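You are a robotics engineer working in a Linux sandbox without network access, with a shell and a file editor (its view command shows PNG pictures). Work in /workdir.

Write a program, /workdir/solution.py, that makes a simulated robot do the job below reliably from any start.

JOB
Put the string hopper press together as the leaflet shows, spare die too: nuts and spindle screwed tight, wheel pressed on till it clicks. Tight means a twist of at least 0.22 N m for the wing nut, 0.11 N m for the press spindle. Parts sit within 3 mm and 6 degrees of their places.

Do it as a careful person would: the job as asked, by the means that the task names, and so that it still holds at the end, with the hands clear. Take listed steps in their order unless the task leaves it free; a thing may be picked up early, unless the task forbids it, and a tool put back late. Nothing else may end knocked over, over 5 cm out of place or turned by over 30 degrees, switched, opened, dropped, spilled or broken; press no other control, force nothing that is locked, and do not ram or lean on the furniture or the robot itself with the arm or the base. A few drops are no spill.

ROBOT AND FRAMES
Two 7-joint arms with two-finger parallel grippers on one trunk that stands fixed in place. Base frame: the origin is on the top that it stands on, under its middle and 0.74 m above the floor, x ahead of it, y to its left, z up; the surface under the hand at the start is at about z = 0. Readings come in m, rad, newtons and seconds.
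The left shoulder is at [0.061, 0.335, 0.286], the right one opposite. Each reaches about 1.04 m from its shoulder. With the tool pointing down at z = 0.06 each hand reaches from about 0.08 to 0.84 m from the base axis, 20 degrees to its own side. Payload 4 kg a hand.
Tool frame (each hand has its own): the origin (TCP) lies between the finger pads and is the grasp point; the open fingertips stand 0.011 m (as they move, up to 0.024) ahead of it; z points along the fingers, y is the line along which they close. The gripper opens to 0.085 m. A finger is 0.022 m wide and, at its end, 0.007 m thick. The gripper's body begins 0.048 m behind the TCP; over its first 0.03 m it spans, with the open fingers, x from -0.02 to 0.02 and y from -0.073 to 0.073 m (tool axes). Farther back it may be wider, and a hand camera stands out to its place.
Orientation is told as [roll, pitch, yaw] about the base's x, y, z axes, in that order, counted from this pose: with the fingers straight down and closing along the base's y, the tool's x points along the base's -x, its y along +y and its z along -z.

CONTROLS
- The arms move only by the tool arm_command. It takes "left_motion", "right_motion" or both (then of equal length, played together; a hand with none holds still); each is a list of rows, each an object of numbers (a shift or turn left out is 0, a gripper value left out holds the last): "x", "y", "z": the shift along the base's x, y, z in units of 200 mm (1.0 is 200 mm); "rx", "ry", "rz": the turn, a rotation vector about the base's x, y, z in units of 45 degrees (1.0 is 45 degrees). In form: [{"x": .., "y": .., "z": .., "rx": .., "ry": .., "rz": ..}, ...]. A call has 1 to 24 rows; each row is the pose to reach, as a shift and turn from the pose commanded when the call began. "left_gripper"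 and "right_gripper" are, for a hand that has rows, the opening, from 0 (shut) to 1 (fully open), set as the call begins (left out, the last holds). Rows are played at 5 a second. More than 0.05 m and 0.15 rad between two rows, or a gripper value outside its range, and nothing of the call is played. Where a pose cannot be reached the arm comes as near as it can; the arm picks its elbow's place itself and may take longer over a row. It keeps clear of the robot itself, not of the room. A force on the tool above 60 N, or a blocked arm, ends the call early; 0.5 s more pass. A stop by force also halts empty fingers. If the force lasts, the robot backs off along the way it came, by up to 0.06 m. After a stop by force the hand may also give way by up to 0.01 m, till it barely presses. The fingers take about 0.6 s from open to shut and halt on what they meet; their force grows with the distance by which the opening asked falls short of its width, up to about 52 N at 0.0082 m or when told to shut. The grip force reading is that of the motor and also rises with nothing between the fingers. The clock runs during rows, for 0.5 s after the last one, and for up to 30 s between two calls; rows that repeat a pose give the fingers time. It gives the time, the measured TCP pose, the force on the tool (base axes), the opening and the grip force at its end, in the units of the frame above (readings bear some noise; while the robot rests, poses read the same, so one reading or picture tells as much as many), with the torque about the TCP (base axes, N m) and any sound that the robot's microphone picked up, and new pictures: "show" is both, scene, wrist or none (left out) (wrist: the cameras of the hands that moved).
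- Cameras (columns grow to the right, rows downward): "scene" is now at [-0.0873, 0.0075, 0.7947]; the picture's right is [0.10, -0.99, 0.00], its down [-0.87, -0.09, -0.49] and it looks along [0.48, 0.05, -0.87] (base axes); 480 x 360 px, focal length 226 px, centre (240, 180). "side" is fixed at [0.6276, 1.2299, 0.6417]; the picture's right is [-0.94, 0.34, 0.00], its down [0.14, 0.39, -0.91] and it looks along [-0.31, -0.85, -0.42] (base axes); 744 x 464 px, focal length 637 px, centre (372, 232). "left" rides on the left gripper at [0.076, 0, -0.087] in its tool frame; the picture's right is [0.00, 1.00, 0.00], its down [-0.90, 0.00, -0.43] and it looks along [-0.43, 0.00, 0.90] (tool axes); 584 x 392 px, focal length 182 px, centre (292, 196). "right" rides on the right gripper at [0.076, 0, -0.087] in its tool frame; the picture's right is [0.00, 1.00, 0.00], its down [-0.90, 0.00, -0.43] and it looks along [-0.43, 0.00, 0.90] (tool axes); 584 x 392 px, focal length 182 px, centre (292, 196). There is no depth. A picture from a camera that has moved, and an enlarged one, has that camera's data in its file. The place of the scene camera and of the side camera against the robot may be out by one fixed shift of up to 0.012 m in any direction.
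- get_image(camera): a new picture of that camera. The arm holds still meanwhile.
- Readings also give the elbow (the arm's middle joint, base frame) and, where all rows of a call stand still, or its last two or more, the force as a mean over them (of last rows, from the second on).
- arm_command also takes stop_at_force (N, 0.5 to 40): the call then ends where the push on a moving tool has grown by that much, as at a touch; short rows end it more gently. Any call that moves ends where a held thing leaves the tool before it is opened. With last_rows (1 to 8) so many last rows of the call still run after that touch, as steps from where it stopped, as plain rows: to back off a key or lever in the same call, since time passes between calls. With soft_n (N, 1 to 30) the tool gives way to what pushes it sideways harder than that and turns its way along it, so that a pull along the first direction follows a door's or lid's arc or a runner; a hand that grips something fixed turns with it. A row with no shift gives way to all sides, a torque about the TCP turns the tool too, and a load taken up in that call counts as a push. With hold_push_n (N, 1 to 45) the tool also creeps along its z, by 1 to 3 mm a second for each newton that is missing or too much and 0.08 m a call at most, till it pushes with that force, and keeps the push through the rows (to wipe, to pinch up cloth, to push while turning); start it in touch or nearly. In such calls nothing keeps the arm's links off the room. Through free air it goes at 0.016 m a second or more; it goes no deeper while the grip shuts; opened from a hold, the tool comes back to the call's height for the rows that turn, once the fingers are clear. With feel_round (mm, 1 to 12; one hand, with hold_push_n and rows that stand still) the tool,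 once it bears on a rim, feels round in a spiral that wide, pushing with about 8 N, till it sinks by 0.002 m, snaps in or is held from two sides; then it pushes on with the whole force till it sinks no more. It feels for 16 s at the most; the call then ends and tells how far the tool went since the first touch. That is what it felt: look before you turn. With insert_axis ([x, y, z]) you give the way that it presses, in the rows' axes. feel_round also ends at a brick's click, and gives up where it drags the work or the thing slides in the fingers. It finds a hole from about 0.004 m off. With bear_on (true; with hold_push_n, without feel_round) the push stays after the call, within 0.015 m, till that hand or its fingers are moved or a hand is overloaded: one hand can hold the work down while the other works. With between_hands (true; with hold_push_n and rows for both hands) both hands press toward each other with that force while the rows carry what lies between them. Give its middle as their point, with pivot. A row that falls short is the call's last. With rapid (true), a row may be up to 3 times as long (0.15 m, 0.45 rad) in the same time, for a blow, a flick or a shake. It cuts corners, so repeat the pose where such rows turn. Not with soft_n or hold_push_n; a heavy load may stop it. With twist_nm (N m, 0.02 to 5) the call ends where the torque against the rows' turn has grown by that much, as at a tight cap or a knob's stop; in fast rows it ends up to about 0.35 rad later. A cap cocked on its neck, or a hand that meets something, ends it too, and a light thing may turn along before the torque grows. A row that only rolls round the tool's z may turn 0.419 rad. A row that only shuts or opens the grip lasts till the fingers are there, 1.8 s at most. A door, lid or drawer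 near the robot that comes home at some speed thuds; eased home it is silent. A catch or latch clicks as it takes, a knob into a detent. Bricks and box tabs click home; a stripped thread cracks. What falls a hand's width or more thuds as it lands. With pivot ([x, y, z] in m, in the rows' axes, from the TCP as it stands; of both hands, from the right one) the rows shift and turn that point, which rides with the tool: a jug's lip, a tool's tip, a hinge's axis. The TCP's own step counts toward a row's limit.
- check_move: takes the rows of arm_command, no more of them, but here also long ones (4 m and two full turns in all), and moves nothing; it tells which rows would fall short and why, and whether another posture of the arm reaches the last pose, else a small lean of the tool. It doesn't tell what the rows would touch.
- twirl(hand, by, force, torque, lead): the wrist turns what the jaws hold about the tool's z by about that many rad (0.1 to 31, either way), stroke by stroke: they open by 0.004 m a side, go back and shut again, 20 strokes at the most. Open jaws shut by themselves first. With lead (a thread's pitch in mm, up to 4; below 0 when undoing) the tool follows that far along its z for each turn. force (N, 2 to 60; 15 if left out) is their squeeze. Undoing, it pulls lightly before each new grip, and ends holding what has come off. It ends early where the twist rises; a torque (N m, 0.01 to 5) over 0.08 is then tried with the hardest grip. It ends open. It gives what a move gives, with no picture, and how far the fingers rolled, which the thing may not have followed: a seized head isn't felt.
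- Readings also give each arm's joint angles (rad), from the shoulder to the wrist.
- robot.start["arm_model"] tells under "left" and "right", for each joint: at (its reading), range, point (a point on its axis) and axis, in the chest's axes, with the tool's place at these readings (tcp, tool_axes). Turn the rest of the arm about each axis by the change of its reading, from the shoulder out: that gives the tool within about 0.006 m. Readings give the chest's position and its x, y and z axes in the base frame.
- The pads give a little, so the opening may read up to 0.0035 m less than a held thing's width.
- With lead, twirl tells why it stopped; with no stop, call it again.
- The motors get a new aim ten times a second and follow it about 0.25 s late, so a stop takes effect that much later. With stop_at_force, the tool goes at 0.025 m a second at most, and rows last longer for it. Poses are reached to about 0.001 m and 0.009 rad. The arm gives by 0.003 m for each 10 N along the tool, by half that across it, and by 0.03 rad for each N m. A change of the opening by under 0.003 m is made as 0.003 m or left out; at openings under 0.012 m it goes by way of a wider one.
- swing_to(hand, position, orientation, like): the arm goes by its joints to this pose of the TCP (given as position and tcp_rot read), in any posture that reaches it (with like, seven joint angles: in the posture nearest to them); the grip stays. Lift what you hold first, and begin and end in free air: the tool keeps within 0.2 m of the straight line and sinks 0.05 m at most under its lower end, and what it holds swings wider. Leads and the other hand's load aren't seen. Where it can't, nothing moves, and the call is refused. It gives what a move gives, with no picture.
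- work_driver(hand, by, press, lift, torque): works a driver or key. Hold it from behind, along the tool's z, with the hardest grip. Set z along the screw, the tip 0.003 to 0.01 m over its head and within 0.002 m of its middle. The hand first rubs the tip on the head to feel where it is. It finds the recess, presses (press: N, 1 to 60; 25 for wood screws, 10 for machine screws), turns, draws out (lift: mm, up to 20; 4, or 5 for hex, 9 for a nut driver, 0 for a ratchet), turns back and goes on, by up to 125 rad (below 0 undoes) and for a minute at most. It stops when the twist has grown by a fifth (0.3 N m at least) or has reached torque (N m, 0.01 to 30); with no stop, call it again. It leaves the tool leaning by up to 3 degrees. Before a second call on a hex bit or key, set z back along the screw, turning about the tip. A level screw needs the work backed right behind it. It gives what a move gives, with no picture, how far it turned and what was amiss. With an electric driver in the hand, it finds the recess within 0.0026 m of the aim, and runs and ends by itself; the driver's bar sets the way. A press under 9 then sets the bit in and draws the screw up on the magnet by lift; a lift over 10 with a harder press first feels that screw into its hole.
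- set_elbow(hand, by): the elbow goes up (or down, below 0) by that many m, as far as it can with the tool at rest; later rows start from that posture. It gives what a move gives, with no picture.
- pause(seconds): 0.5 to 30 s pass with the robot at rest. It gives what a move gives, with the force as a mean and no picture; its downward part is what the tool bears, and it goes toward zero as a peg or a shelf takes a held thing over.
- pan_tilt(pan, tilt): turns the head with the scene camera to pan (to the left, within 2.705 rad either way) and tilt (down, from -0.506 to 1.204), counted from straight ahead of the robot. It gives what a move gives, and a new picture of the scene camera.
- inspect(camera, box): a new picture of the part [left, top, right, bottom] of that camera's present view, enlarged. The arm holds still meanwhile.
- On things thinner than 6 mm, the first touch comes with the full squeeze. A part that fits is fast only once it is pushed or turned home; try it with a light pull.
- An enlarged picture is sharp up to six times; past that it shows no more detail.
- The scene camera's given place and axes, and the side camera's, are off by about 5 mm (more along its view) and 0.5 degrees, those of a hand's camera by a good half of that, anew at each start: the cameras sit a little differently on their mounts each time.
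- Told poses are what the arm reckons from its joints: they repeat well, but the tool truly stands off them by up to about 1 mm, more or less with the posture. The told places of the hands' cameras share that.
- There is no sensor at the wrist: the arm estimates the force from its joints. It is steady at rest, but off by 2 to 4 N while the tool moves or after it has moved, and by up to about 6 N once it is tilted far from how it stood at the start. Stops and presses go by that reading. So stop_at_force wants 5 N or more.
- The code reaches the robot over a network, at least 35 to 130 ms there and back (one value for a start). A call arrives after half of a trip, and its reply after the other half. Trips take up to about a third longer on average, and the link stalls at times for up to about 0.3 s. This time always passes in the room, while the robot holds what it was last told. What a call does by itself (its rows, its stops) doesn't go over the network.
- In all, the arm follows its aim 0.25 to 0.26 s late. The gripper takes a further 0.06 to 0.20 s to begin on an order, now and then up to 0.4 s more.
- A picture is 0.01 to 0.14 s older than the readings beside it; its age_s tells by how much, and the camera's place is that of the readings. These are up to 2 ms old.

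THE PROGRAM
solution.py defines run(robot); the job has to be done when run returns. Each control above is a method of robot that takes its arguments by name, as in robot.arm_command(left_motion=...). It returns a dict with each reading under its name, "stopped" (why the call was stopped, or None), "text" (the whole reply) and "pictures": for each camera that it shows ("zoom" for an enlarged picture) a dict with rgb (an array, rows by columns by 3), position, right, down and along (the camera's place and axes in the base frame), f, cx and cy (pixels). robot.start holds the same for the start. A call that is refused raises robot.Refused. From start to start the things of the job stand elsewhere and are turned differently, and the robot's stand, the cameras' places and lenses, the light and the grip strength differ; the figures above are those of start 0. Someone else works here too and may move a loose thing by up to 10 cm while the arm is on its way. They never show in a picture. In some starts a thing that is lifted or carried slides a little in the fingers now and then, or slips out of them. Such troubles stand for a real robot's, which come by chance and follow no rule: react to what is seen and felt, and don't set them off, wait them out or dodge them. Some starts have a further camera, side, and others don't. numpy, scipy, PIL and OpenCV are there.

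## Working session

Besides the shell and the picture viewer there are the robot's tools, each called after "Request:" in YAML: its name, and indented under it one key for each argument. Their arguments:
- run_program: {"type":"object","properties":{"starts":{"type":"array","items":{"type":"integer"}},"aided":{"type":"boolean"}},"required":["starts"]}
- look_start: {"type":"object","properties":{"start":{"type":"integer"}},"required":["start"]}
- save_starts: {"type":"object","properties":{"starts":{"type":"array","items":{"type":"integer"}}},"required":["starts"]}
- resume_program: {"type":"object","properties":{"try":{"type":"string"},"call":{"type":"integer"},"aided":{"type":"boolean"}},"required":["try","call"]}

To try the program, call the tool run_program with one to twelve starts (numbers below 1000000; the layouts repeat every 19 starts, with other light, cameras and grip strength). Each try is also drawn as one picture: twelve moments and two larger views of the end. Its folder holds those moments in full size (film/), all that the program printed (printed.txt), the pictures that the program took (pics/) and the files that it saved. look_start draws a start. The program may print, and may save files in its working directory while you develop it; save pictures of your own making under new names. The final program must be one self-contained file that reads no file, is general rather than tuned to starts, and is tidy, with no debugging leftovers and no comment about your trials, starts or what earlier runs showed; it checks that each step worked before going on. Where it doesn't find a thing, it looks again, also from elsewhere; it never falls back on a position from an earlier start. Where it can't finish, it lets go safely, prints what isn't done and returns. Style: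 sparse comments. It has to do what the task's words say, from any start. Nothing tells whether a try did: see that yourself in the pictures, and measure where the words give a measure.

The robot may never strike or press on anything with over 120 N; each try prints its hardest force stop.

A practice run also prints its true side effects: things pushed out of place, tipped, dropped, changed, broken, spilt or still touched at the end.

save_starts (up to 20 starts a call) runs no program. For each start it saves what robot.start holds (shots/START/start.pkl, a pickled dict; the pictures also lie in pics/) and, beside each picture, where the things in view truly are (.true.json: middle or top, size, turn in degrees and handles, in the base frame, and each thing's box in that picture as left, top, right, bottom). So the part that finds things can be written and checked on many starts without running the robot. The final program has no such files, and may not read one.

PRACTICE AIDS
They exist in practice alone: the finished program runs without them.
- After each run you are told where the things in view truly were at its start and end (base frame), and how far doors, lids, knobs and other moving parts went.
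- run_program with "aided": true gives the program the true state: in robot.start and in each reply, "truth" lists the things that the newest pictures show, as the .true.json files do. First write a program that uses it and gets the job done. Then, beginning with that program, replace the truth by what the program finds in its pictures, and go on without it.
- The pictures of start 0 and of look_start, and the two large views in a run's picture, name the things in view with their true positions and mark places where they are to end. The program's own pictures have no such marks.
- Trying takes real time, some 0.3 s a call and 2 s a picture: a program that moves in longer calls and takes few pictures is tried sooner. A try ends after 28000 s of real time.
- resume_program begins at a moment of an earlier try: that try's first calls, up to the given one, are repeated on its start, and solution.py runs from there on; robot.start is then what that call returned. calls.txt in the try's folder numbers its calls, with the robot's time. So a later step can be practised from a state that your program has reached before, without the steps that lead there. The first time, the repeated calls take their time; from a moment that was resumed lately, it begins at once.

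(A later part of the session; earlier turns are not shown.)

```bash
cd /workdir && wc -l dev/src/* && cat dev/src/00_head.py dev/src/10_shapes.py dev/src/20_body.py
```

```text
  106 dev/src/00_head.py
  250 dev/src/10_shapes.py
  161 dev/src/20_body.py
  260 dev/src/30_motion.py
  207 dev/src/40_vision.py
  177 dev/src/45_search.py
  188 dev/src/50_grips.py
  153 dev/src/60_cell.py
  231 dev/src/70_handling.py
   92 dev/src/75_fastening.py
  159 dev/src/80_job.py
 1984 total
"""Assembles the string hopper press in the order of its leaflet.

Parts are found and measured by fitting models of their shapes to the edges in
the hand cameras' pictures. Grips and arm postures are chosen against the same
models, and every step is checked by sight or by feel before the next begins.
"""
import re
from dataclasses import dataclass
from functools import cached_property, lru_cache

import cv2
import numpy as np
from scipy import ndimage
from scipy.optimize import least_squares
from scipy.sparse.csgraph import dijkstra
from scipy.spatial.distance import cdist
from scipy.spatial.transform import Rotation

MM = 1e-3
DEG = np.pi / 180
X, Y, Z = np.eye(3)
DOWN = np.diag([-1.0, 1.0, -1.0])
HANDS = ("left", "right")


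class Setback(Exception):
    """An attempt did not work out and may be tried afresh."""


class Refusal(Setback):
    """The robot did not take a call."""


class Astray(Setback):
    """A thing is not where it was believed to be."""

    def __init__(self, thing, why):
        super().__init__(f"the {thing.shape.name} {why}")
        self.thing = thing


# ---------------------------------------------------------------- geometry

def norm(v):
    return np.sqrt(np.einsum("...i,...i", v, v))


def unit(v):
    return v / np.maximum(norm(v), 1e-12)[..., None]


def turn(rotvec):
    return Rotation.from_rotvec(rotvec).as_matrix()


def rotvec(R):
    return Rotation.from_matrix(R).as_rotvec()


def frame(p=(0, 0, 0), R=np.eye(3)):
    T = np.eye(4)
    T[:3, :3], T[:3, 3] = R, p
    return T


def spin(angle):
    return frame(R=turn(angle * Z))


def inverse(T):
    return np.linalg.inv(T)


def carry(T, points):
    return points @ np.swapaxes(T[..., :3, :3], -1, -2) + (T[:3, 3] if T.ndim == 2 else T[..., None, :3, 3])


def shifted(T, offset):
    T = T.copy()
    T[..., :3, 3] += offset
    return T


def twisted(T, twist, about):
    R = turn(twist[3:])
    return frame(about + twist[:3] - R @ about, R) @ T


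def swing_between(a, b):
    """The least rotation that takes direction a to direction b."""
    axis = np.cross(a, b)
    return turn(unit(axis) * np.arctan2(norm(axis), a @ b))


def angle_between(a, b):
    return np.arctan2(norm(np.cross(a, b)), (a * b).sum(-1))


def heading(angle):
    return np.array([np.cos(angle), np.sin(angle), 0.0])


def along(a, b, step):
    n = max(1, int(round(norm(b - a) / step)))
    return a + (np.arange(n)[:, None] + 0.5) / n * (b - a)


# ------------------------------------------------------------------ shapes

class Solid:
    """A body made from a polygon, with a distance field of that polygon."""

    def __init__(self, polygon, pose):
        self.polygon = np.array(polygon, float) * MM
        self.pose, self.unpose = pose, inverse(pose)
        self.sides = list(zip(self.polygon, np.roll(self.polygon, -1, 0)))
        ways = unit(np.roll(self.polygon, -1, 0) - self.polygon)
        self.corners = self.polygon[(ways * np.roll(ways, 1, 0)).sum(1) < np.cos(25 * DEG)]

    @cached_property
    def field(self):
        lo, hi = self.polygon.min(0) - 0.02, self.polygon.max(0) + 0.02
        cell = max((hi - lo).max() / 500, 0.2 * MM)
        grid = np.stack(np.meshgrid(*(np.arange(a, b + cell, cell) for a, b in zip(lo, hi)), indexing="ij"), -1)
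        gap, inside = np.full(grid.shape[:2], np.inf), np.zeros(grid.shape[:2], bool)
        for a, b in self.sides:
            rel, side = grid - a, b - a
            if isinstance(self, Prism) or a[0] > 0 or b[0] > 0:
                share = np.clip(rel @ side / (side @ side), 0, 1)
                gap = np.minimum(gap, norm(rel - share[..., None] * side))
            if side[1]:
                crosses = (rel[..., 1] < 0) != (rel[..., 1] < side[1])
                inside ^= crosses & (rel[..., 0] + 1e-9 < rel[..., 1] * side[0] / side[1])
        return lo, cell, np.where(inside, -gap, gap)

    def planar(self, u, v):
        lo, cell, field = self.field
        i, j = (u - lo[0]) / cell, (v - lo[1]) / cell
        ci, cj = np.clip(i, 0, field.shape[0] - 1), np.clip(j, 0, field.shape[1] - 1)
        return field[(ci + 0.5).astype(int), (cj + 0.5).astype(int)] + cell * np.hypot(i - ci, j - cj)

    def blocks(self, points, eye):
        """Whether this body lies between each point and the eye."""
        points, eye = carry(self.unpose, points), carry(self.unpose, eye)
        rays = unit(eye - points)
        slopes = 1 / np.where(np.abs(rays) < 1e-9, 1e-9, rays)
        a, b = (self.box[0] - points) * slopes, (self.box[1] - points) * slopes
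        near = np.maximum(np.minimum(a, b).max(1), 0)
        far = np.minimum(np.maximum(a, b).min(1), norm(eye - points))
        hit = far > near
        if hit.any():
            t = near[hit, None] + (far - near)[hit, None] * np.linspace(0.1, 0.98, 28) ** 1.5
            hit[hit] = self.distance(points[hit, None] + t[..., None] * rays[hit, None]).min(1) < -0.25 * MM
        return hit


class Lathe(Solid):
    """A (radius, height) profile in mm, counterclockwise, revolved about z."""

    def __init__(self, profile, at=(0, 0, 0)):
        super().__init__(profile, frame(np.array(at) * MM))
        r, (z0, z1) = self.polygon[:, 0].max(), (self.polygon[:, 1].min(), self.polygon[:, 1].max())
        self.box = np.array([[-r, -r, z0], [r, r, z1]])

    def distance(self, p):
        return self.planar(np.hypot(p[..., 0], p[..., 1]), p[..., 2])

    def creases(self, step):
        for r, z in self.corners[self.corners[:, 0] > 0]:
            a = np.linspace(0, 2 * np.pi, max(8, int(2 * np.pi * r / step)), endpoint=False)
            yield np.c_[r * np.cos(a), r * np.sin(a), z + 0 * a], np.c_[-np.sin(a), np.cos(a), 0 * a]

    def contours(self, eye, step):
        for (r0, z0), (r1, z1) in self.sides:
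            if z1 - z0 > 1.6 * MM:
                cosine = (r0 + (r1 - r0) / (z1 - z0) * (eye[2] - z0)) / max(np.hypot(*eye[:2]), 1e-9)
                for sign in (-1, 1) if abs(cosine) < 1 else ():
                    out = heading(np.arctan2(eye[1], eye[0]) + sign * np.arccos(cosine))
                    yield line(r0 * out + z0 * Z, r1 * out + z1 * Z, step)


class Prism(Solid):
    """An outline in mm, drawn out from z0 to z1."""

    def __init__(self, outline, z0, z1, pose=np.eye(4)):
        super().__init__(outline, pose)
        self.box = np.c_[[self.polygon.min(0), self.polygon.max(0)], [z0 * MM, z1 * MM]]

    def distance(self, p):
        flat = self.planar(p[..., 0], p[..., 1])
        high = np.maximum(self.box[0, 2] - p[..., 2], p[..., 2] - self.box[1, 2])
        return np.minimum(np.maximum(flat, high), 0) + np.hypot(np.maximum(flat, 0), np.maximum(high, 0))

    def contours(self, eye, step):
        return ()

    def creases(self, step):
        z0, z1 = self.box[:, 2]
        for a, b in self.sides:
            for z in (z0, z1):
                yield line(np.r_[a, z], np.r_[b, z], step)
        for a in self.corners if z1 - z0 > 6 * MM else ():
            yield line(np.r_[a, z0], np.r_[a, z1], step)


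def line(a, b, step):
    points = along(a, b, step)
    return points, np.tile(unit(b - a), (len(points), 1))


def block(x0, x1, y0, y1, z0, z1):
    return Prism([(x0, y0), (x1, y0), (x1, y1), (x0, y1)], z0, z1)


def sleeve(bore, outer, z0, z1, chamfer, at=(0, 0, 0)):
    c = chamfer
    return Lathe([(bore + c, z0), (outer, z0), (outer, z1), (bore + c, z1), (bore, z1 - c), (bore, z0 + c)], at)


def rod(radius, z0, z1, at):
    return Lathe([(0, z0), (radius, z0), (radius, z1), (0, z1)], at)


class Shape:
    """Solids in a part's own frame: z is up and 0 at its foot, as it is fitted.

    order is its symmetry about z, 0 for round things; a reversible one is the same upside down.
    """

    def __init__(self, name, solids, colour=None, order=0, reversible=False):
        self.name, self.solids, self.colour, self.order = name, solids, colour, order
        self.reversible = reversible
        self.cloud = self.edges(np.array([1.0, 0, 0]), 3 * MM)[0]
        self.box = np.array([self.cloud.min(0), self.cloud.max(0)])
        self.middle = self.box.mean(0) * ([1, 1, 1] if order == 1 else Z)
        self.height = self.box[1, 2]
        self.radius = norm(self.cloud - self.middle).max()

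    @lru_cache(maxsize=None)
    def creases(self, step):
        runs = [(carry(s.pose, p), t @ s.pose[:3, :3].T) for s in self.solids for p, t in s.creases(step)]
        return tuple(map(np.concatenate, zip(*runs)))

    def edges(self, eye, step):
        """Points and directions, about step apart, of the creases and of the contours as seen from eye."""
        runs = [(carry(s.pose, p), t @ s.pose[:3, :3].T) for s in self.solids for p, t in s.contours(carry(s.unpose, eye), step)]
        return tuple(map(np.concatenate, zip(self.creases(1.15 ** round(np.log(step) / np.log(1.15))), *runs)))

    def alike(self, steps=24):
        """The moves that leave the shape looking the same."""
        n = self.order or steps
        moves = np.array([spin(2 * np.pi * i / n) for i in range(n)])
        over = frame(self.height * Z, turn(np.pi * Y))
        return np.r_[moves, over @ moves] if self.reversible else moves

    @cached_property
    def balls(self):
        """A row of balls (x, y, z, radius) that covers the shape."""
        size = np.ptp(self.box, axis=0)
        way = np.eye(3)[size.argmax()] * size.max() / 2
        centres = along(self.middle - way, self.middle + way, np.median(size) / 2)
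        gaps = norm(self.cloud[:, None] - centres)
        owner = gaps.argmin(1)
        return np.c_[centres, [gaps[owner == i, i].max(initial=0.01) for i in range(len(centres))]]


UPRIGHT_PLANE = frame(R=turn(90 * DEG * X))
POST_X, POST_Y, PLATE_TOP = 80, 30, 18
SPARE_AT = (-60, -50)
POST = [(0, 18), (5.95, 18), (5.95, 162), (3.9, 165.3), (3.9, 181), (3.05, 182), (0, 182)]
CUP = [(0, 0), (25.9, 0), (25.9, 12), (29.5, 12), (29.5, 17.7), (23.4, 17.7), (22.5, 16.8), (22.5, 2.8), (0, 2.8)]
WING = [(8.5, 2.6), (11.9, 3.1), (20.8, 14.1), (19.4, 21.1), (16.8, 23), (11.4, 21.8), (6.3, 12)]
LOBES = [(27.6 + 1.2 * np.cos(8 * a)) * heading(a)[:2] for a in np.arange(64) * np.pi / 32]

STAND = Shape("press stand", [
    block(-109.3, 109.3, -89.3, 89.3, 6, PLATE_TOP),
    Lathe([(36.2, 18), (39.7, 18), (39.7, 23.8), (36.2, 23.8)], (0, POST_Y, 0)),
    Lathe([(27, 18), (30.7, 18), (30.7, 23.8), (27, 23.8)], (*SPARE_AT, 0)),
    Lathe(POST, (-POST_X, POST_Y, 0)), Lathe(POST, (POST_X, POST_Y, 0))], "red", 1)
DISH = Shape("catch dish", [
    Lathe([(0, 0), (34.4, 0), (34.4, 7.2), (50, 17.7), (49.7, 18.6), (33.6, 7.8), (33.6, 0.8), (0, 0.8)])], "steel")
STAR_DIE = Shape("star die", [Lathe(CUP)], "copper")
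NOODLE_DIE = Shape("noodle die", [Lathe(CUP)], "brass")
SHORT_SPACER = Shape("short spacer", [sleeve(6.5, 11, 0, 40, 1)], "steel", reversible=True)
LONG_SPACER = Shape("long spacer", [sleeve(6.5, 11, 0, 80, 1)], "steel", reversible=True)
BRACKET = Shape("barrel bracket", [
    sleeve(26.4, 35.9, 0, 12, 1.5), block(34, 70, -10.8, 10.8, 0, 12), block(-70, -34, -10.8, 10.8, 0, 12),
    sleeve(6.5, 12.9, 0, 12, 1.4, (POST_X, 0, 0)), sleeve(6.5, 12.9, 0, 12, 1.4, (-POST_X, 0, 0))], "red", 2)
BARREL = Shape("barrel", [
    Lathe([(18.3, 0), (20.8, 0), (21.8, 1), (21.8, 14), (25.35, 14), (25.35, 62), (19.7, 62), (18.4, 60.7)])], "brass")
PISTON = Shape("piston", [
    Lathe([(0, 0), (16.7, 0), (17.7, 1), (17.7, 36), (25.4, 36), (25.4, 50), (0, 50)]), rod(9, 49, 51.5, (0, 0, 0))], "wood")
BRIDGE = Shape("top bridge", [
    sleeve(5, 14.9, 0, 16, 1.2), block(11, 71, -9.8, 9.8, 0, 16), block(-71, -11, -9.8, 9.8, 0, 16),
    sleeve(6.4, 12.9, 0, 16, 1.4, (POST_X, 0, 0)), sleeve(6.4, 12.9, 0, 16, 1.4, (-POST_X, 0, 0))], "red", 2)
NUT = Shape("wing nut", [
    Lathe([(4.4, 0), (8.9, 0), (8.9, 12), (4.4, 12)]),
    Prism(WING, -1.8, 1.8, UPRIGHT_PLANE), Prism(WING, -1.8, 1.8, spin(np.pi) @ UPRIGHT_PLANE)], "brass", 2)
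SPINDLE = Shape("press spindle", [
    Lathe([(0, 0), (3.3, 0), (4.2, 1), (4.2, 36), (14.9, 36), (14.9, 52), (3.75, 52), (3.75, 63.3), (3.05, 64), (0, 64)])], "steel")
WHEEL = Shape("hand wheel", [Prism(LOBES, 0, 14), Lathe([(0, 14), (23.8, 14), (19.8, 18), (0, 18)])], "black", 8)
SOCKET = Shape("socket", [Lathe([(4.8, 0), (11.9, 0), (11.9, 20.5), (6.1, 20.5), (4.8, 19.2)])])
SOCKET_AT = (-45, -200, 0)
MAT = Shape("mat", [block(-169.3, 169.3, -439.3, 439.3, -10, 0)], order=1)
FIXTURES = Shape("fixtures", [
    *(rod(6, 0, 12, (x, y, 0)) for x in (-120, -45) for y in (172, 234)),
    *(block(91, 139, y - 5, y + 5, 0, 12) for y in (-342, -238)),
    *(block(6, 44, y - 5, y + 5, 0, 12) for y in (-327, -253))], order=1)
LEAFLET = Shape("leaflet", [Prism([(180, -10), (390, -10), (390, 260), (325, 260)], -225, 225, UPRIGHT_PLANE)], order=1)
WALL = Shape("wall", [block(385, 600, -1200, 1200, -10, 1200), block(310, 390, 560, 1200, 100, 1200)], order=1)
UNEXPLORED = Shape("unexplored", [block(130, 750, -800, 800, 0, 200), block(690, 750, -800, 800, 0, 900)], order=1)
MAT_TOP = 0.01
KIT = {BRACKET: 1, BRIDGE: 1, DISH: 1, STAR_DIE: 1, NOODLE_DIE: 1, BARREL: 1, PISTON: 1, WHEEL: 1, SPINDLE: 1,
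       LONG_SPACER: 2, SHORT_SPACER: 2, NUT: 2}


@dataclass(eq=False)
class Thing:
    shape: Shape
    pose: np.ndarray

    @classmethod
    def about(cls, shape, middle, R):
        return cls(shape, frame(middle - R @ shape.middle, R))

    @property
    def middle(self):
        return carry(self.pose, self.shape.middle)

    @property
    def axis(self):
        return self.pose[:3, 2]

    @property
    def points(self):
        return carry(self.pose, self.shape.cloud)

    @property
    def bounds(self):
        half = np.abs(self.pose[:3, :3]) @ np.ptp(self.shape.box, axis=0) / 2
        return self.middle - half, self.middle + half

    def distance(self, points):
        local = carry(inverse(self.pose), points)
        return np.min([s.distance(carry(s.unpose, local)) for s in self.shape.solids], 0)

    def blocks(self, points, eye):
        hidden = np.zeros(len(points), bool)
        rays = unit(points - eye)
        near = norm(np.cross(self.middle - eye, rays)) < self.shape.radius
        if near.any():
            back = inverse(self.pose)
            local, eye = carry(back, points[near]), carry(back, eye)
            hidden[near] = np.any([s.blocks(local, eye) for s in self.shape.solids], 0)
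        return hidden


# -------------------------------------------------------- the robot's body

CAMERA_AT = np.array([0.076, 0, -0.087])
CAMERA_AXES = turn(-25.5 * DEG * Y) @ turn(90 * DEG * Z)
FULL_OPENING = 0.085
JOINT_MARGIN = 0.1


def chain(a, b, radius, step=None):
    a, b = np.array(a, float), np.array(b, float)
    n = int(np.ceil(norm(b - a) / (step or 1.1 * radius))) + 1
    return np.c_[np.linspace(a, b, n), np.full(n, radius)]


def fingertip(opening):
    """How far the fingertips stand ahead of the TCP."""
    return np.sqrt(0.0575 ** 2 - (opening / 2 - 0.0057) ** 2) - 0.033


@lru_cache(maxsize=None)
def _hand_balls(opening_mm):
    y, tip = opening_mm / 2, fingertip(opening_mm * MM) / MM
    share = opening_mm * MM / FULL_OPENING
    knuckle, driver = (y + 25.5, tip - 51), (55.5 + 6.6 * share, -64 - 23.6 * share)
    finger = [chain((-9, y + 2, tip - 2), (9, y + 2, tip - 2), 2, 6), chain((-9, y + 5, tip - 2), (9, y + 5, tip - 2), 2, 9),
              chain((-7.5, y + 3.5, tip - 7), (7.5, y + 3.5, tip - 7), 3.5, 7.5)]
    for s in (-1, 1):
        finger += [chain((5 * s, y + 6.5, tip - 13), (5 * s, y + 6.5, tip - 36), 6.5, 8),
                   chain((10 * s, y + 9, tip - 45), (10 * s, 16, -75), 9, 16),
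                   chain((6 * s, *knuckle), (6 * s, *driver), 9, 14)]
    finger = np.concatenate(finger + [chain((0, y + 14, tip - 47), (0, *knuckle), 10), chain((0, *driver), (0, 31, -84), 11, 16)])
    body = [chain((0, -14, -69), (0, 14, -69), 20, 14), chain((0, 0, -124), (0, 0, -310), 44, 35),
            *(chain((x, -18, -109), (x, 18, -109), 19, 18) for x in (-20, 20)),
            *(chain((-44, y, -95), (-44, y, -112), 15, 17) for y in (-8, 8)),
            chain((45, 0, -119), (70, 0, -108), 9, 25), chain((82, 0, -100), (82, 0, -100), 20),
            chain((62, -36, -156), (62, 36, -156), 21, 24)]
    return np.concatenate([finger, finger * [1, -1, 1, 1], *body]) * MM


def hand_balls(opening):
    """Balls (x, y, z, radius) in the tool frame that make up a hand."""
    return _hand_balls(int(round(np.clip(opening, 0, FULL_OPENING) / MM)))


def wary_hand(opening):
    """The hand's balls with a margin that grows from the fingertips backwards."""
    balls = hand_balls(opening).copy()
    balls[:, 3] += np.clip(0.05 * (fingertip(opening) - balls[:, 2]), 0.6 * MM, 7 * MM)
    return balls


def before_camera(balls):
    return balls[(balls[:, 0] < 0.03) & (balls[:, 2] > -0.1)]


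def carry_balls(T, balls):
    centres = carry(T, balls[:, :3])
    return np.concatenate([centres, np.broadcast_to(balls[:, 3:], centres.shape[:-1] + (1,))], -1)


def ball_gap(a, b):
    """The least gap between the balls a[..., :, :] and the balls b."""
    return (norm(a[..., :, None, :3] - b[..., None, :, :3]) - a[..., :, None, 3] - b[..., None, :, 3]).min((-1, -2))


def behind(balls, points, eye):
    """Whether the balls hide each point from the eye."""
    rays, offsets = unit(points - eye), balls[:, :3] - eye
    ahead = rays @ offsets.T
    covered = (offsets ** 2).sum(1) - ahead ** 2 < (balls[:, 3] + 1.2 * MM) ** 2
    return (covered & (ahead > 0) & (ahead < norm(points - eye)[:, None] + 3 * MM)).any(1)


TRUNK = np.concatenate([
    chain((0, 0, 0), (0, 0, 0.045), 0.06), chain((0, 0, 0.1), (-0.16, 0, 0.75), 0.035),
    *(chain((-0.1, y, 0.095), (0.07, y, 0.095), 0.025) for y in (-0.015, 0.015)),
    chain((-0.1, -0.05, 0.79), (-0.1, 0.05, 0.79), 0.07)])
COLUMNS = {hand: chain((0.06, y, 0), (0.06, y, 0.286), 0.053, 0.03) for hand, y in zip(HANDS, (0.33, -0.33))}
BODY = np.concatenate([TRUNK, *COLUMNS.values()])


def wrap(a):
    return (a + np.pi) % (2 * np.pi) - np.pi


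def zyz(R):
    """Both sets of z-y-z angles of rotations R, stacked on a new last-but-one axis."""
    a = np.stack([np.arctan2(R[..., 1, 2], R[..., 0, 2]), np.arccos(np.clip(R[..., 2, 2], -1, 1)),
                  np.arctan2(R[..., 2, 1], -R[..., 2, 0])], -1)
    return np.stack([a, wrap(a * [1, -1, 1] + [np.pi, 0, np.pi])], -2)


class Linkage:
    """Kinematics of one arm."""

    def __init__(self, start, hand):
        model, axes, origin = start["arm_model"][hand], np.array(start["chest axes"]).T, np.array(start["chest position"])
        self.at = np.array(model["at"])
        self.lo, self.hi = np.array(model["range"]).T
        self.points = np.array(model["point"]) @ axes.T + origin
        self.axes = unit(np.array(model["axis"]) @ axes.T)
        self.cross = np.array([np.cross(np.eye(3), a) for a in self.axes])
        self.tool = frame(axes @ model["tcp"] + origin, turn(rotvec(axes @ np.array(model["tool_axes"]).T)))
        tool, points, axes = (a[0] for a in self.forward(np.zeros((1, 7))))
        self.signs = np.sign(axes.sum(1))
        self.tool_at_zero = tool[:3, :3]
        self.shoulder = np.r_[points[0, :2], points[1, 2]]
        self.upper, self.fore, self.wrist = np.diff([*points[[1, 3, 5], 2], tool[2, 3]])

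    def forward(self, q):
        """Tool poses, and a point and the axis of each joint, for rows of joint angles."""
        R, t = np.tile(np.eye(3), (len(q), 1, 1)), np.zeros((len(q), 3))
        points, axes = np.empty((2, len(q), 7, 3))
        for j, K in enumerate(self.cross):
            points[:, j], axes[:, j] = R @ self.points[j] + t, R @ self.axes[j]
            a = (q[:, j] - self.at[j])[:, None, None]
            R = R @ (np.eye(3) + np.sin(a) * K + (1 - np.cos(a)) * (K @ K))
            t = points[:, j] - R @ self.points[j]
        T = np.tile(np.eye(4), (len(q), 1, 1))
        T[:, :3, :3], T[:, :3, 3] = R, t
        return T @ self.tool, points, axes

    def follow(self, q, goal, rounds=6):
        """The least change of each row of q that brings the tool to goal, and the miss."""
        for _ in range(rounds):
            T, points, axes = self.forward(q)
            miss = np.c_[goal[..., :3, 3] - T[:, :3, 3], 0.3 * rotvec(goal[..., :3, :3] @ T[:, :3, :3].transpose(0, 2, 1))]
            J = np.concatenate([np.cross(axes, T[:, None, :3, 3] - points), 0.3 * axes], 2)
            step = (J @ np.linalg.solve(J.transpose(0, 2, 1) @ J + 1e-4 * np.eye(6), miss[..., None]))[..., 0]
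            q = q + step / np.maximum(1, np.abs(step).max(1) / 0.4)[:, None]
        return q, norm(miss)

    def postures(self, T, n=24):
        """Rough joint angles for tool poses T, all round the elbow's circle: (poses, 4n, 7), NaN if out of reach."""
        span = T[:, :3, 3] - self.wrist * T[:, :3, 2] - self.shoulder
        length, way = norm(span)[:, None, None], unit(span)[:, None]
        cosine = (self.upper ** 2 + length ** 2 - self.fore ** 2) / (2 * self.upper * length)
        sine = np.sqrt(np.where(np.abs(cosine) < 1, 1 - cosine ** 2, np.nan))
        side = unit(np.cross(way, Z + 1e-6 * X))
        a = np.linspace(-0.62 * np.pi, 0.62 * np.pi, n)[None, :, None]
        upper = cosine * way + sine * (np.cos(a) * np.cross(side, way) + np.sin(a) * side)
        fore = (span[:, None] - self.upper * upper) / self.fore
        hinge = unit(np.cross(upper, fore))
        at_elbow = np.stack([np.cross(hinge, fore), hinge, fore], -2)
        q = np.empty((len(T), n, 2, 2, 7))
        q[..., :3] = zyz(np.stack([np.cross(hinge, upper), hinge, upper], -1))[:, :, :, None]
        q[..., 3] = angle_between(upper, fore)[:, :, None, None]
        q[..., 4:] = zyz(at_elbow @ (T[:, None, :3, :3] @ self.tool_at_zero.T))[:, :, None]
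        return q.reshape(len(T), -1, 7) * self.signs

    def slack(self, q):
        return np.minimum(q - self.lo, self.hi - q).min(-1)

    def balls(self, q):
        """Tool poses and the balls of upper arm and forearm."""
        T, points, _ = self.forward(q)
        t = np.linspace(0, 1, 9)[1:, None]
        limbs = [points[:, a, None] + t * (points[:, b] - points[:, a])[:, None] for a, b in ((1, 3), (3, 5))]
        return T, np.concatenate([np.concatenate(limbs, 1), np.full((len(q), 16, 1), 0.055)], -1)
```

```bash
cd /workdir && cat dev/src/30_motion.py dev/src/50_grips.py
```

```text
# ------------------------------------------------------------------ motion

COARSE_HAND = np.concatenate([chain((0, 0, -0.01), (0, 0, -0.01), 0.055), chain((0, -0.03, -0.07), (0, 0.03, -0.07), 0.05),
                              chain((0.05, 0, -0.13), (0.05, 0, -0.13), 0.06), chain((0, 0, -0.13), (0, 0, -0.31), 0.05)])


def gap_to(things, balls, reach=0.04):
    """The least gap, up to reach, between each set of balls and the things, the table or the robot's body."""
    x, y, z, radius = np.ascontiguousarray(np.moveaxis(balls, -1, 0))
    gaps, pad = z - radius, radius + reach
    near = x - pad < BODY[:, 0].max() + BODY[:, 3].max()
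    if near.any():
        gaps[near] = np.minimum(gaps[near], (cdist(balls[near][:, :3], BODY[:, :3]) - BODY[:, 3]).min(1) - radius[near])
    for thing in things:
        lo, hi = thing.bounds
        near = (z - pad < hi[2]) & (y + pad > lo[1]) & (y - pad < hi[1]) & (x + pad > lo[0]) & (x - pad < hi[0])
        if near.any():
            gaps[near] = np.minimum(gaps[near], thing.distance(balls[near][:, :3]) - radius[near])
    return np.minimum(gaps.min(-1), reach)


def rows_for(shift, rot, n):
    steps = np.linspace(0, 1, n + 1)[1:, None] * np.r_[shift / 0.2, rot / (45 * DEG)]
    return [dict(zip(("x", "y", "z", "rx", "ry", "rz"), map(float, s))) for s in steps]


class Arm:
    """One arm: its readings, its moves and the search for clear postures and routes."""

    def __init__(self, cell, name):
        self.cell, self.name = cell, name
        self.links = Linkage(cell.robot.start, name)
        self.side = np.sign(self.links.shoulder[1])
        self.lens = cell.robot.start["pictures"][name]
        self.camera_error = np.eye(4)
        self.held = self.grip = self.rested = None
        self.rng = np.random.default_rng(0)

    @property
    def other(self):
        return next(a for a in self.cell.arms if a is not self)

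    def reading(self, key):
        return self.cell.readings[f"{self.name}_{key}"]

    @property
    def tool(self):
        return frame(self.reading("position"), Rotation.from_euler("xyz", self.reading("tcp_rot")).as_matrix() @ DOWN)

    @property
    def joints(self):
        return np.array(self.reading("joint angles"))

    @property
    def opening(self):
        return self.reading("opening")

    @property
    def force(self):
        return np.array(self.reading("force"))

    @property
    def twist(self):
        """The torque against a roll of the tool."""
        return -self.tool[:3, 2] @ self.reading("ft_torque")

    @property
    def wrist(self):
        """The last joint's angle, counted the way the tool rolls."""
        return self.joints[6] * self.links.signs[6]

    @property
    def balls(self):
        """The hand and what it holds, in the tool frame."""
        hand = hand_balls(self.opening)
        return np.r_[hand, carry_balls(self.grip, self.held.shape.balls)] if self.held else hand

    def body(self, q):
        T, limbs = self.links.balls(q)
        return T, np.concatenate([limbs, carry_balls(T, COARSE_HAND)], 1)

    def robot_in_sight(self):
        """Balls of the robot that may hide things from this arm's camera."""
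        fingers = carry_balls(self.tool, before_camera(hand_balls(self.opening)))
        return np.concatenate([fingers, BODY, self.other.body(self.other.joints[None])[1][0]])

    def arm_gap(self, q, things, shy=True):
        """Clearance of the limbs from the things and the own hand, and if shy of the whole arm from the other one."""
        _, balls = self.body(q)
        gaps = [gap_to(things, balls[:, 3:16], 0.05) - 0.01, ball_gap(balls[:, 16:20], balls[:, :8])]
        if shy:
            gaps.append(ball_gap(balls, self.other.body(self.other.joints[None])[1][0][4:]) - 0.015)
        return np.min(gaps, 0)

    def travel_gap(self, q):
        things = self.cell.obstacles()
        return np.minimum(gap_to(things, carry_balls(self.links.forward(q)[0], self.balls)), self.arm_gap(q, things))

    def rate(self, strokes, start=None):
        """The cost of the best rough posture for each stroke of tool poses, and all postures' costs and angles."""
        count, length = strokes.shape[:2]
        q = self.links.postures(strokes.reshape(-1, 4, 4)).reshape(count, length, -1, 7)
        slack = self.links.slack(q).min(1)
        fine = (slack > JOINT_MARGIN) & (np.abs(np.diff(q, axis=1)).max((1, 3), initial=0) < 0.9)
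        cost = (3 * np.maximum(0.35 - slack, 0) + 3 * np.maximum(0.4 - np.abs(q[..., 5]).min(1), 0)
                + 1.5 * np.maximum(np.abs(q[..., 1]).max(1) - 0.9, 0))
        if start is not None:
            change = np.abs(q[:, 0] - start)
            cost += 0.4 * change.max(-1) + 0.05 * change.sum(-1)
        cost = np.where(fine, cost, np.inf)
        return cost.min(1), cost, q[:, 0]

    def posture(self, stroke, start=None):
        """Joint angles at the stroke's first pose from which all of it is clear, or None."""
        _, cost, q = self.rate(stroke[None], self.joints if start is None else start)
        order = np.argsort(cost[0])[:24]
        order = order[np.isfinite(cost[0, order])]
        if not len(order):
            return None
        things, fine, q = self.cell.obstacles(), np.ones(len(order), bool), q[0, order]
        for i, T in enumerate(stroke):
            q, miss = self.links.follow(q, T)
            fine &= (miss < 1e-3) & (self.links.slack(q) > 0.04) & (self.arm_gap(q, things, shy=False) > 0.012)
            first = q if i == 0 else first
        return first[fine.argmax()] if fine.any() else None

    def route(self, goal):
        """Postures that lead to goal by straight lines in joint space."""
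        ends = np.array([self.joints, goal])
        margins = np.minimum(0.025, self.travel_gap(ends) - 0.004)

        def clear(a, b):
            q = np.linspace(a, b, int(np.abs(b - a).max() / 0.04) + 2)
            need = (margins + 0.04 * np.abs(q[:, None] - ends).max(-1)).min(1)
            return (self.travel_gap(q) > np.minimum(need, 0.025)).all()

        if clear(*ends):
            return [goal]
        T = self.links.forward(ends)[0]
        nodes = np.concatenate([self.links.follow(ends, shifted(T, lift * Z))[0] for lift in (0.03, 0.07, 0.14, 0.24)])
        for stray in (0.15, 0.3, 0.5, 0.9):
            share = self.rng.uniform(0, 1, (120, 1))
            q = ends[0] * (1 - share) + ends[1] * share + self.rng.normal(0, stray, (120, 7))
            via = self.links.forward(q)[0]
            via[:, :3, 3] = T[0, :3, 3] * (1 - share) + T[1, :3, 3] * share + stray * self.rng.uniform((-0.4, -0.4, 0), (0.4, 0.4, 0.7), (120, 3))
            nodes = np.r_[nodes, self.links.follow(q, via, 3)[0]]
            nodes = nodes[(self.links.slack(nodes) > 0.05) & (self.travel_gap(nodes) > 0.025)]
            stops = np.r_[ends, nodes]
            height = self.links.forward(stops)[0][:, 2, 3] * (4 if self.held else 0)
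            cost, checked = np.abs(stops[:, None] - stops).max(-1) + np.abs(height[:, None] - height) + 0.3, set()
            for _ in range(80):
                total, before = dijkstra(cost, indices=1, return_predecessors=True)
                if not np.isfinite(total[0]):
                    break
                path = [0]
                while path[-1] != 1:
                    path.append(before[path[-1]])
                for a, b in zip(path, path[1:]):
                    if (a, b) not in checked and not clear(stops[a], stops[b]):
                        cost[a, b] = cost[b, a] = 0
                        break
                    checked.add((a, b))
                else:
                    return list(stops[path[1:]])
        raise Setback(f"no clear way for the {self.name} arm")

    def swing(self, goal, pose=None):
        """Go to the posture goal through free air; pose is the exact tool pose there."""
        todo = self.route(goal)
        while todo:
            start, q = self.joints, todo[0]
            T = self.links.forward(np.linspace(start, q, 12))[0]
            path, step = T[:, :3, 3], np.abs(q - start).max()
            stray = norm(path - np.linspace(path[0], path[-1], 12)).max()
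            end = T[-1] if len(todo) > 1 or pose is None else pose
            if step < 0.3 or (stray < 0.12 and path[:, 2].min() > min(path[0, 2], path[-1, 2]) - 0.03):
                try:
                    self.check(self.call(
                        "swing_to", hand=self.name, position=end[:3, 3].tolist(), like=q.tolist(),
                        orientation=Rotation.from_matrix(end[:3, :3] @ DOWN).as_euler("xyz").tolist()))
                    todo.pop(0)
                    continue
                except Refusal:
                    if step < 0.3:
                        raise
            todo.insert(0, (start + q) / 2)

    def call(self, control, **arguments):
        reply = self.cell.call(control, **arguments)
        if self.held:
            self.held.pose = self.tool @ self.grip
            if "left the tool" in (reply["stopped"] or ""):
                self.lose()
        return reply

    def lose(self):
        part, self.held = self.held, None
        raise Astray(part, "slipped out of the fingers")

    def check(self, reply):
        if reply["stopped"]:
            raise Setback(reply["stopped"])

    def command(self, rows, opening=None, **options):
        if opening is not None:
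            options[f"{self.name}_gripper"] = float(np.clip(opening / FULL_OPENING, 0, 1))
        return self.call("arm_command", **{f"{self.name}_motion": rows}, **options)

    def step(self, shift, rot=np.zeros(3), speed=0.12, **options):
        """A straight move by shift and rot; the last reply."""
        n = int(np.ceil(max(norm(shift) / (0.2 * speed), norm(rot) / 0.12, 1)))
        calls = -(-n // 24)
        for _ in range(calls):
            reply = self.command(rows_for(shift / calls, rot / calls, -(-n // calls)), **options)
            if reply["stopped"]:
                break
        return reply

    def move(self, goal, **options):
        T = self.tool
        return self.step(goal[:3, 3] - T[:3, 3], rotvec(goal[:3, :3] @ T[:3, :3].T), **options)

    def roll(self, angle, per_row=0.4, **options):
        """Turn the tool about its own axis, clockwise if it points down."""
        return self.command(rows_for(np.zeros(3), angle * self.tool[:3, 2], min(24, 1 + int(abs(angle) / per_row))), **options)

    def settle(self, goal):
        for slack in (1, 1.5, 2):
            T = self.tool
            if norm(goal[:3, 3] - T[:3, 3]) < 0.6 * slack * MM and norm(rotvec(goal[:3, :3] @ T[:3, :3].T)) < 0.35 * slack * DEG:
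                break
            self.check(self.move(goal))

    def jaws(self, opening):
        self.command([{}], opening)

    def pixels(self, T, points):
        """Where the points fall in the picture with the tool at T, their depths, and which of them are in it."""
        local = carry(inverse(T @ frame(CAMERA_AT, CAMERA_AXES)), points)
        centre = np.array([self.lens["cx"], self.lens["cy"]])
        uv = centre + self.lens["f"] * local[:, :2] / np.maximum(local[:, 2:], 1e-3)
        return uv, local[:, 2], (local[:, 2] > 0.03) & (np.abs(uv - centre) < centre).all(1)

    def share_seen(self, T, points):
        hidden = behind(carry_balls(T, before_camera(self.balls)), points, carry(T, CAMERA_AT))
        return (self.pixels(T, points)[2] & ~hidden).mean()

    def look(self, points, margin=0.008):
        """An enlarged picture of the points, or None where they are out of sight."""
        uv, depth, inside = self.pixels(self.tool, points)
        if not inside.any():
            return None
        size = np.array([self.lens["cx"], self.lens["cy"]]) * 2
        pad = self.lens["f"] * margin / np.median(depth[inside]) + 2
        lo, hi = uv[inside].min(0) - pad, uv[inside].max(0) + pad
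        half = np.clip(((hi - lo) / size).max(), 0.168, 1) * size / 2
        middle = np.clip((lo + hi) / 2, half, size - half)
        box = np.round(np.r_[middle - half, middle + half]).astype(int).tolist()
        return View(self.cell.call("inspect", camera=self.name, box=box)["pictures"]["zoom"], self)


# ------------------------------------------------------------------- grips

STANDOFF = 0.06
LIFT = 0.06
HOVER = 0.012
OVER_POSTS = 0.215


@dataclass
class Grip:
    """The tool's pose in a part's frame before and after the fingers shut, and the part's width there."""
    pose: np.ndarray
    shut: np.ndarray
    width: float
    cost: float


@dataclass
class Place:
    """A seat at offset on its host. The part is free rise above it, and may be let go from slack above it."""
    host: Thing
    offset: np.ndarray
    rise: float = 0.0
    slack: float = 0.0
    attitude: np.ndarray = None
    arc: float = 2 * np.pi

    @property
    def pose(self):
        return self.host.pose @ self.offset

    def seats(self, shape, steps):
        """The poses in which the shape may end here."""
        n = 2 if shape in (BRACKET, BRIDGE) and self.host.shape is STAND else steps
        angles = wrap(2 * np.pi * np.arange(n) / n)
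        part = Thing.about(shape, np.zeros(3), np.eye(3) if self.attitude is None else self.attitude)
        spins = np.array([spin(a) for a in angles[np.abs(angles) <= self.arc / 2]])
        seats = self.pose @ spins @ shifted(part.pose, -part.points[:, 2].min() * Z)
        return seats if self.attitude is None else np.r_[seats, seats @ spin(np.pi)]

    @property
    def on_stand(self):
        return self.host.shape not in (MAT, SOCKET)

    @property
    def top(self):
        """The height above the seat from which the way leads straight down."""
        return max(self.rise + HOVER, OVER_POSTS - self.pose[2, 3] if self.on_stand else LIFT)


@dataclass
class Plan:
    cost: float
    arm: Arm
    grip: Grip
    opening: float
    pick: np.ndarray
    posture: np.ndarray


def pinches(centre, width, depths, tilts=(0,), azimuth=0, leans=(0, 0), cost=0.0):
    """Grips whose fingertips reach past centre by each depth; a positive tilt has the camera on top."""
    for tilt in tilts:
        axes = [turn(azimuth * DEG * Z) @ turn(lean * DEG * X) @ DOWN @ turn(tilt * DEG * Y) for lean in leans]
        for rank, depth in enumerate(depths):
            poses = [frame(np.array(centre) * MM - (fingertip(width * MM) - depth * MM) * R[:, 2], R) for R in axes]
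            yield Grip(*poses, width * MM, cost + 0.25 * rank + abs(tilt) * (0.006 if tilt > 0 else 0.014))


TILTS = range(-70, 91, 10)
DIE_GRIPS = [*pinches((0, 0, 15), 59, (7, 4), range(-30, 31, 15))]
LYING_NUT_GRIPS = [
    *pinches((0, 0, 16), 41.6, (5, 3.5), range(-130, 131, 10), azimuth=90, cost=1.5),
    *(g for centre, width, depths, lean, lean_most, cost in (
        ((16.9, 0, 19.2), 12, (6, 5, 3.5), 33.5, 30, 0.0),  # one wing
        ((0, 0, 10.7), 21.4, (5, 4), 90, 20, 0.2),  # foot of the hub against the wings
        ((0, 0, 6), 12, (-3.2,), 90, 0, 1.0),  # ends of the hub, above the wings
        ((-3.1, 0, 13), 35.4, (5, 3.5, 2), 40, 40, 1.0))  # cornerwise
      for side in (90, -90) for over in (lean, lean + 180)
      for g in pinches(centre, width, depths, range(side - lean_most, side + lean_most + 1, 10), 90, (over, over), cost))]
GRIPS = {
    DISH: [g for side in (1, -1) for lean, cost in ((56, 0), (52, 0.3), (48, 0.7), (42, 1.4))
           for g in pinches((0, 44 * side, 14.2), 3, (5, 3), (0, -20, 20), leans=(-lean * side, -56 * side), cost=cost)],
    STAR_DIE: DIE_GRIPS,
    NOODLE_DIE: DIE_GRIPS,
    SHORT_SPACER: [*pinches((0, 0, 27), 22, (8, 4), TILTS), *pinches((0, 0, 20), 22, (8, 4), TILTS, cost=0.1)],
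    LONG_SPACER: [*pinches((0, 0, 62), 22, (10, 5), TILTS), *pinches((0, 0, 45), 22, (8, 4), TILTS, cost=0.1)],
    BRACKET: [g for a in (45, -45, 38, -38, 52, -52) for g in pinches((0, 0, 6), 72, (8, 6), (0, 15), azimuth=a)],
    BARREL: [*pinches((0, 0, 46), 50.7, (12, 7), TILTS), *pinches((0, 0, 36), 50.7, (10, 6), TILTS, cost=0.1)],
    PISTON: [*pinches((0, 0, 43), 50.8, (9, 5.5), TILTS)],
    BRIDGE: [*pinches((0, 0, 8), 29.8, (9, 6), (0, 15, 30, -15))],
    NUT: [*pinches((0, 0, 6), 17.8, (4.5,)), *LYING_NUT_GRIPS],
    SPINDLE: [*pinches((0, 0, 44), 29.8, (8, 5), TILTS)],
    WHEEL: [g for a in (0, 22.5) for g in pinches((0, 0, 7), 56, (5.5, 3), range(-30, 31, 15), azimuth=a)]}


def backed(T, distance):
    return shifted(T, -distance * T[..., :3, 2])


def clearance(things, poses, opening):
    return gap_to(things, carry_balls(poses, wary_hand(opening)), 0.008)


def crowding(gap):
    return np.where(gap > 0, 60 * (0.008 - gap), np.inf)


def pick_strokes(part, grip, opening, others):
    """The ways to take the part with this grip: tool poses from standoff to lifted, and their costs."""
    T = part.pose @ part.shape.alike() @ grip.pose
    slant = abs(grip.pose[2, 1]) if part.shape is DISH else 0
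    T = T[(T[:, 2, 2] < 0.05) & (np.abs(T[:, 2, 1]) < slant + 0.45)]
    cost = 2 * np.abs(np.abs(T[:, 2, 1]) - slant)
    for way, gape in ((lambda T: [T], grip.width), (lambda T: [backed(T, d) for d in (0, 0.015, 0.035, STANDOFF)], opening),
                      (lambda T: [shifted(T, h * Z) for h in (0.02, 0.04, LIFT)], grip.width)):
        if len(T):
            cost = cost + crowding(clearance(others, np.array(way(T)), gape).min(0)) / 2
            T, cost = T[np.isfinite(cost)], cost[np.isfinite(cost)]
    return np.stack([backed(T, STANDOFF), T, shifted(T, LIFT * Z)], 1), cost


def release_opening(width):
    return min(width + 0.009, FULL_OPENING)


def place_strokes(shape, pose, width, place, others, held=False):
    """The ways to set a part down with the tool at pose in its frame: top, end and retreat, and their costs.

    Some room is kept in reserve until the part is held, as it never lies in the fingers quite as planned.
    """
    seats = place.seats(shape, 72 if held else 24) @ pose
    seats = seats[(seats[:, 2, 2] < 0.05 + 0.1 * held) & ((np.abs(seats[:, 2, 1]) < 0.45 + 0.1 * held) | place.on_stand | (shape is DISH))]
    strokes, costs, top = [], [], place.top
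    for share, reserve in ((0, 0), (0.3, 0), (0.6, 0), (1, 0), (1, MM))[:5 if held else 3 if place.slack else 1]:
        early = share * place.slack
        T, cost = shifted(seats, early * Z), np.full(len(seats), share + 2 * bool(reserve), float)
        for way, gape in ((lambda T: [backed(T, d) for d in (0, 0.015, 0.035, STANDOFF)], release_opening(width)),
                          (lambda T: [shifted(T, h * Z) for h in np.arange(0, top - early + 0.012, 0.012)], width)):
            fine = np.isfinite(cost)
            if fine.any():
                cost[fine] += crowding(clearance(others, np.array(way(T[fine])), gape).min(0) + reserve) / 2
        fine = np.isfinite(cost)
        strokes.append(np.stack([shifted(seats, top * Z), T, backed(T, STANDOFF)], 1)[fine])
        costs.append(cost[fine])
        seats = seats[~fine]
    return np.concatenate(strokes), np.concatenate(costs)


def best_stroke(arm, strokes, costs, start):
    """The cheapest stroke that the arm can follow: its cost, poses and first posture, or None."""
    if len(strokes):
        total = costs + arm.rate(strokes, start)[0]
        for i in np.argsort(total)[:6]:
            posture = arm.posture(strokes[i], start) if np.isfinite(total[i]) else None
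            if posture is not None:
                return total[i], strokes[i], posture
    return None


def plan_move(arms, part, place, others):
    """The best arm and grip to take the part and set it in place without a change of grip, or None."""
    options = []
    for grip in GRIPS[part.shape]:
        for spare in (0.018, 0.009):
            opening = min(grip.width + spare, FULL_OPENING)
            picks, pick_costs = pick_strokes(part, grip, opening, others)
            if len(picks):
                break
        else:
            continue
        puts, put_costs = place_strokes(part.shape, grip.shut, grip.width, place, others)
        for arm in arms if len(puts) else ():
            cost = (grip.cost + 0.3 * (spare < 0.01) + (pick_costs + arm.rate(picks, arm.joints)[0]).min()
                    + (put_costs + arm.rate(puts)[0]).min())
            if np.isfinite(cost):
                options.append((cost, arm, grip, opening, picks, pick_costs, puts, put_costs))
    plans = []
    for _, arm, grip, opening, picks, pick_costs, puts, put_costs in sorted(options, key=lambda o: o[0])[:30]:
        pick = best_stroke(arm, picks, pick_costs, arm.joints)
        put = pick and best_stroke(arm, puts, put_costs, pick[2])
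        if put:
            plans.append(Plan(grip.cost + pick[0] + put[0], arm, grip, opening, pick[1][1], pick[2]))
            if len(plans) == 5:
                break
    return min(plans, key=lambda p: p.cost, default=None)
```

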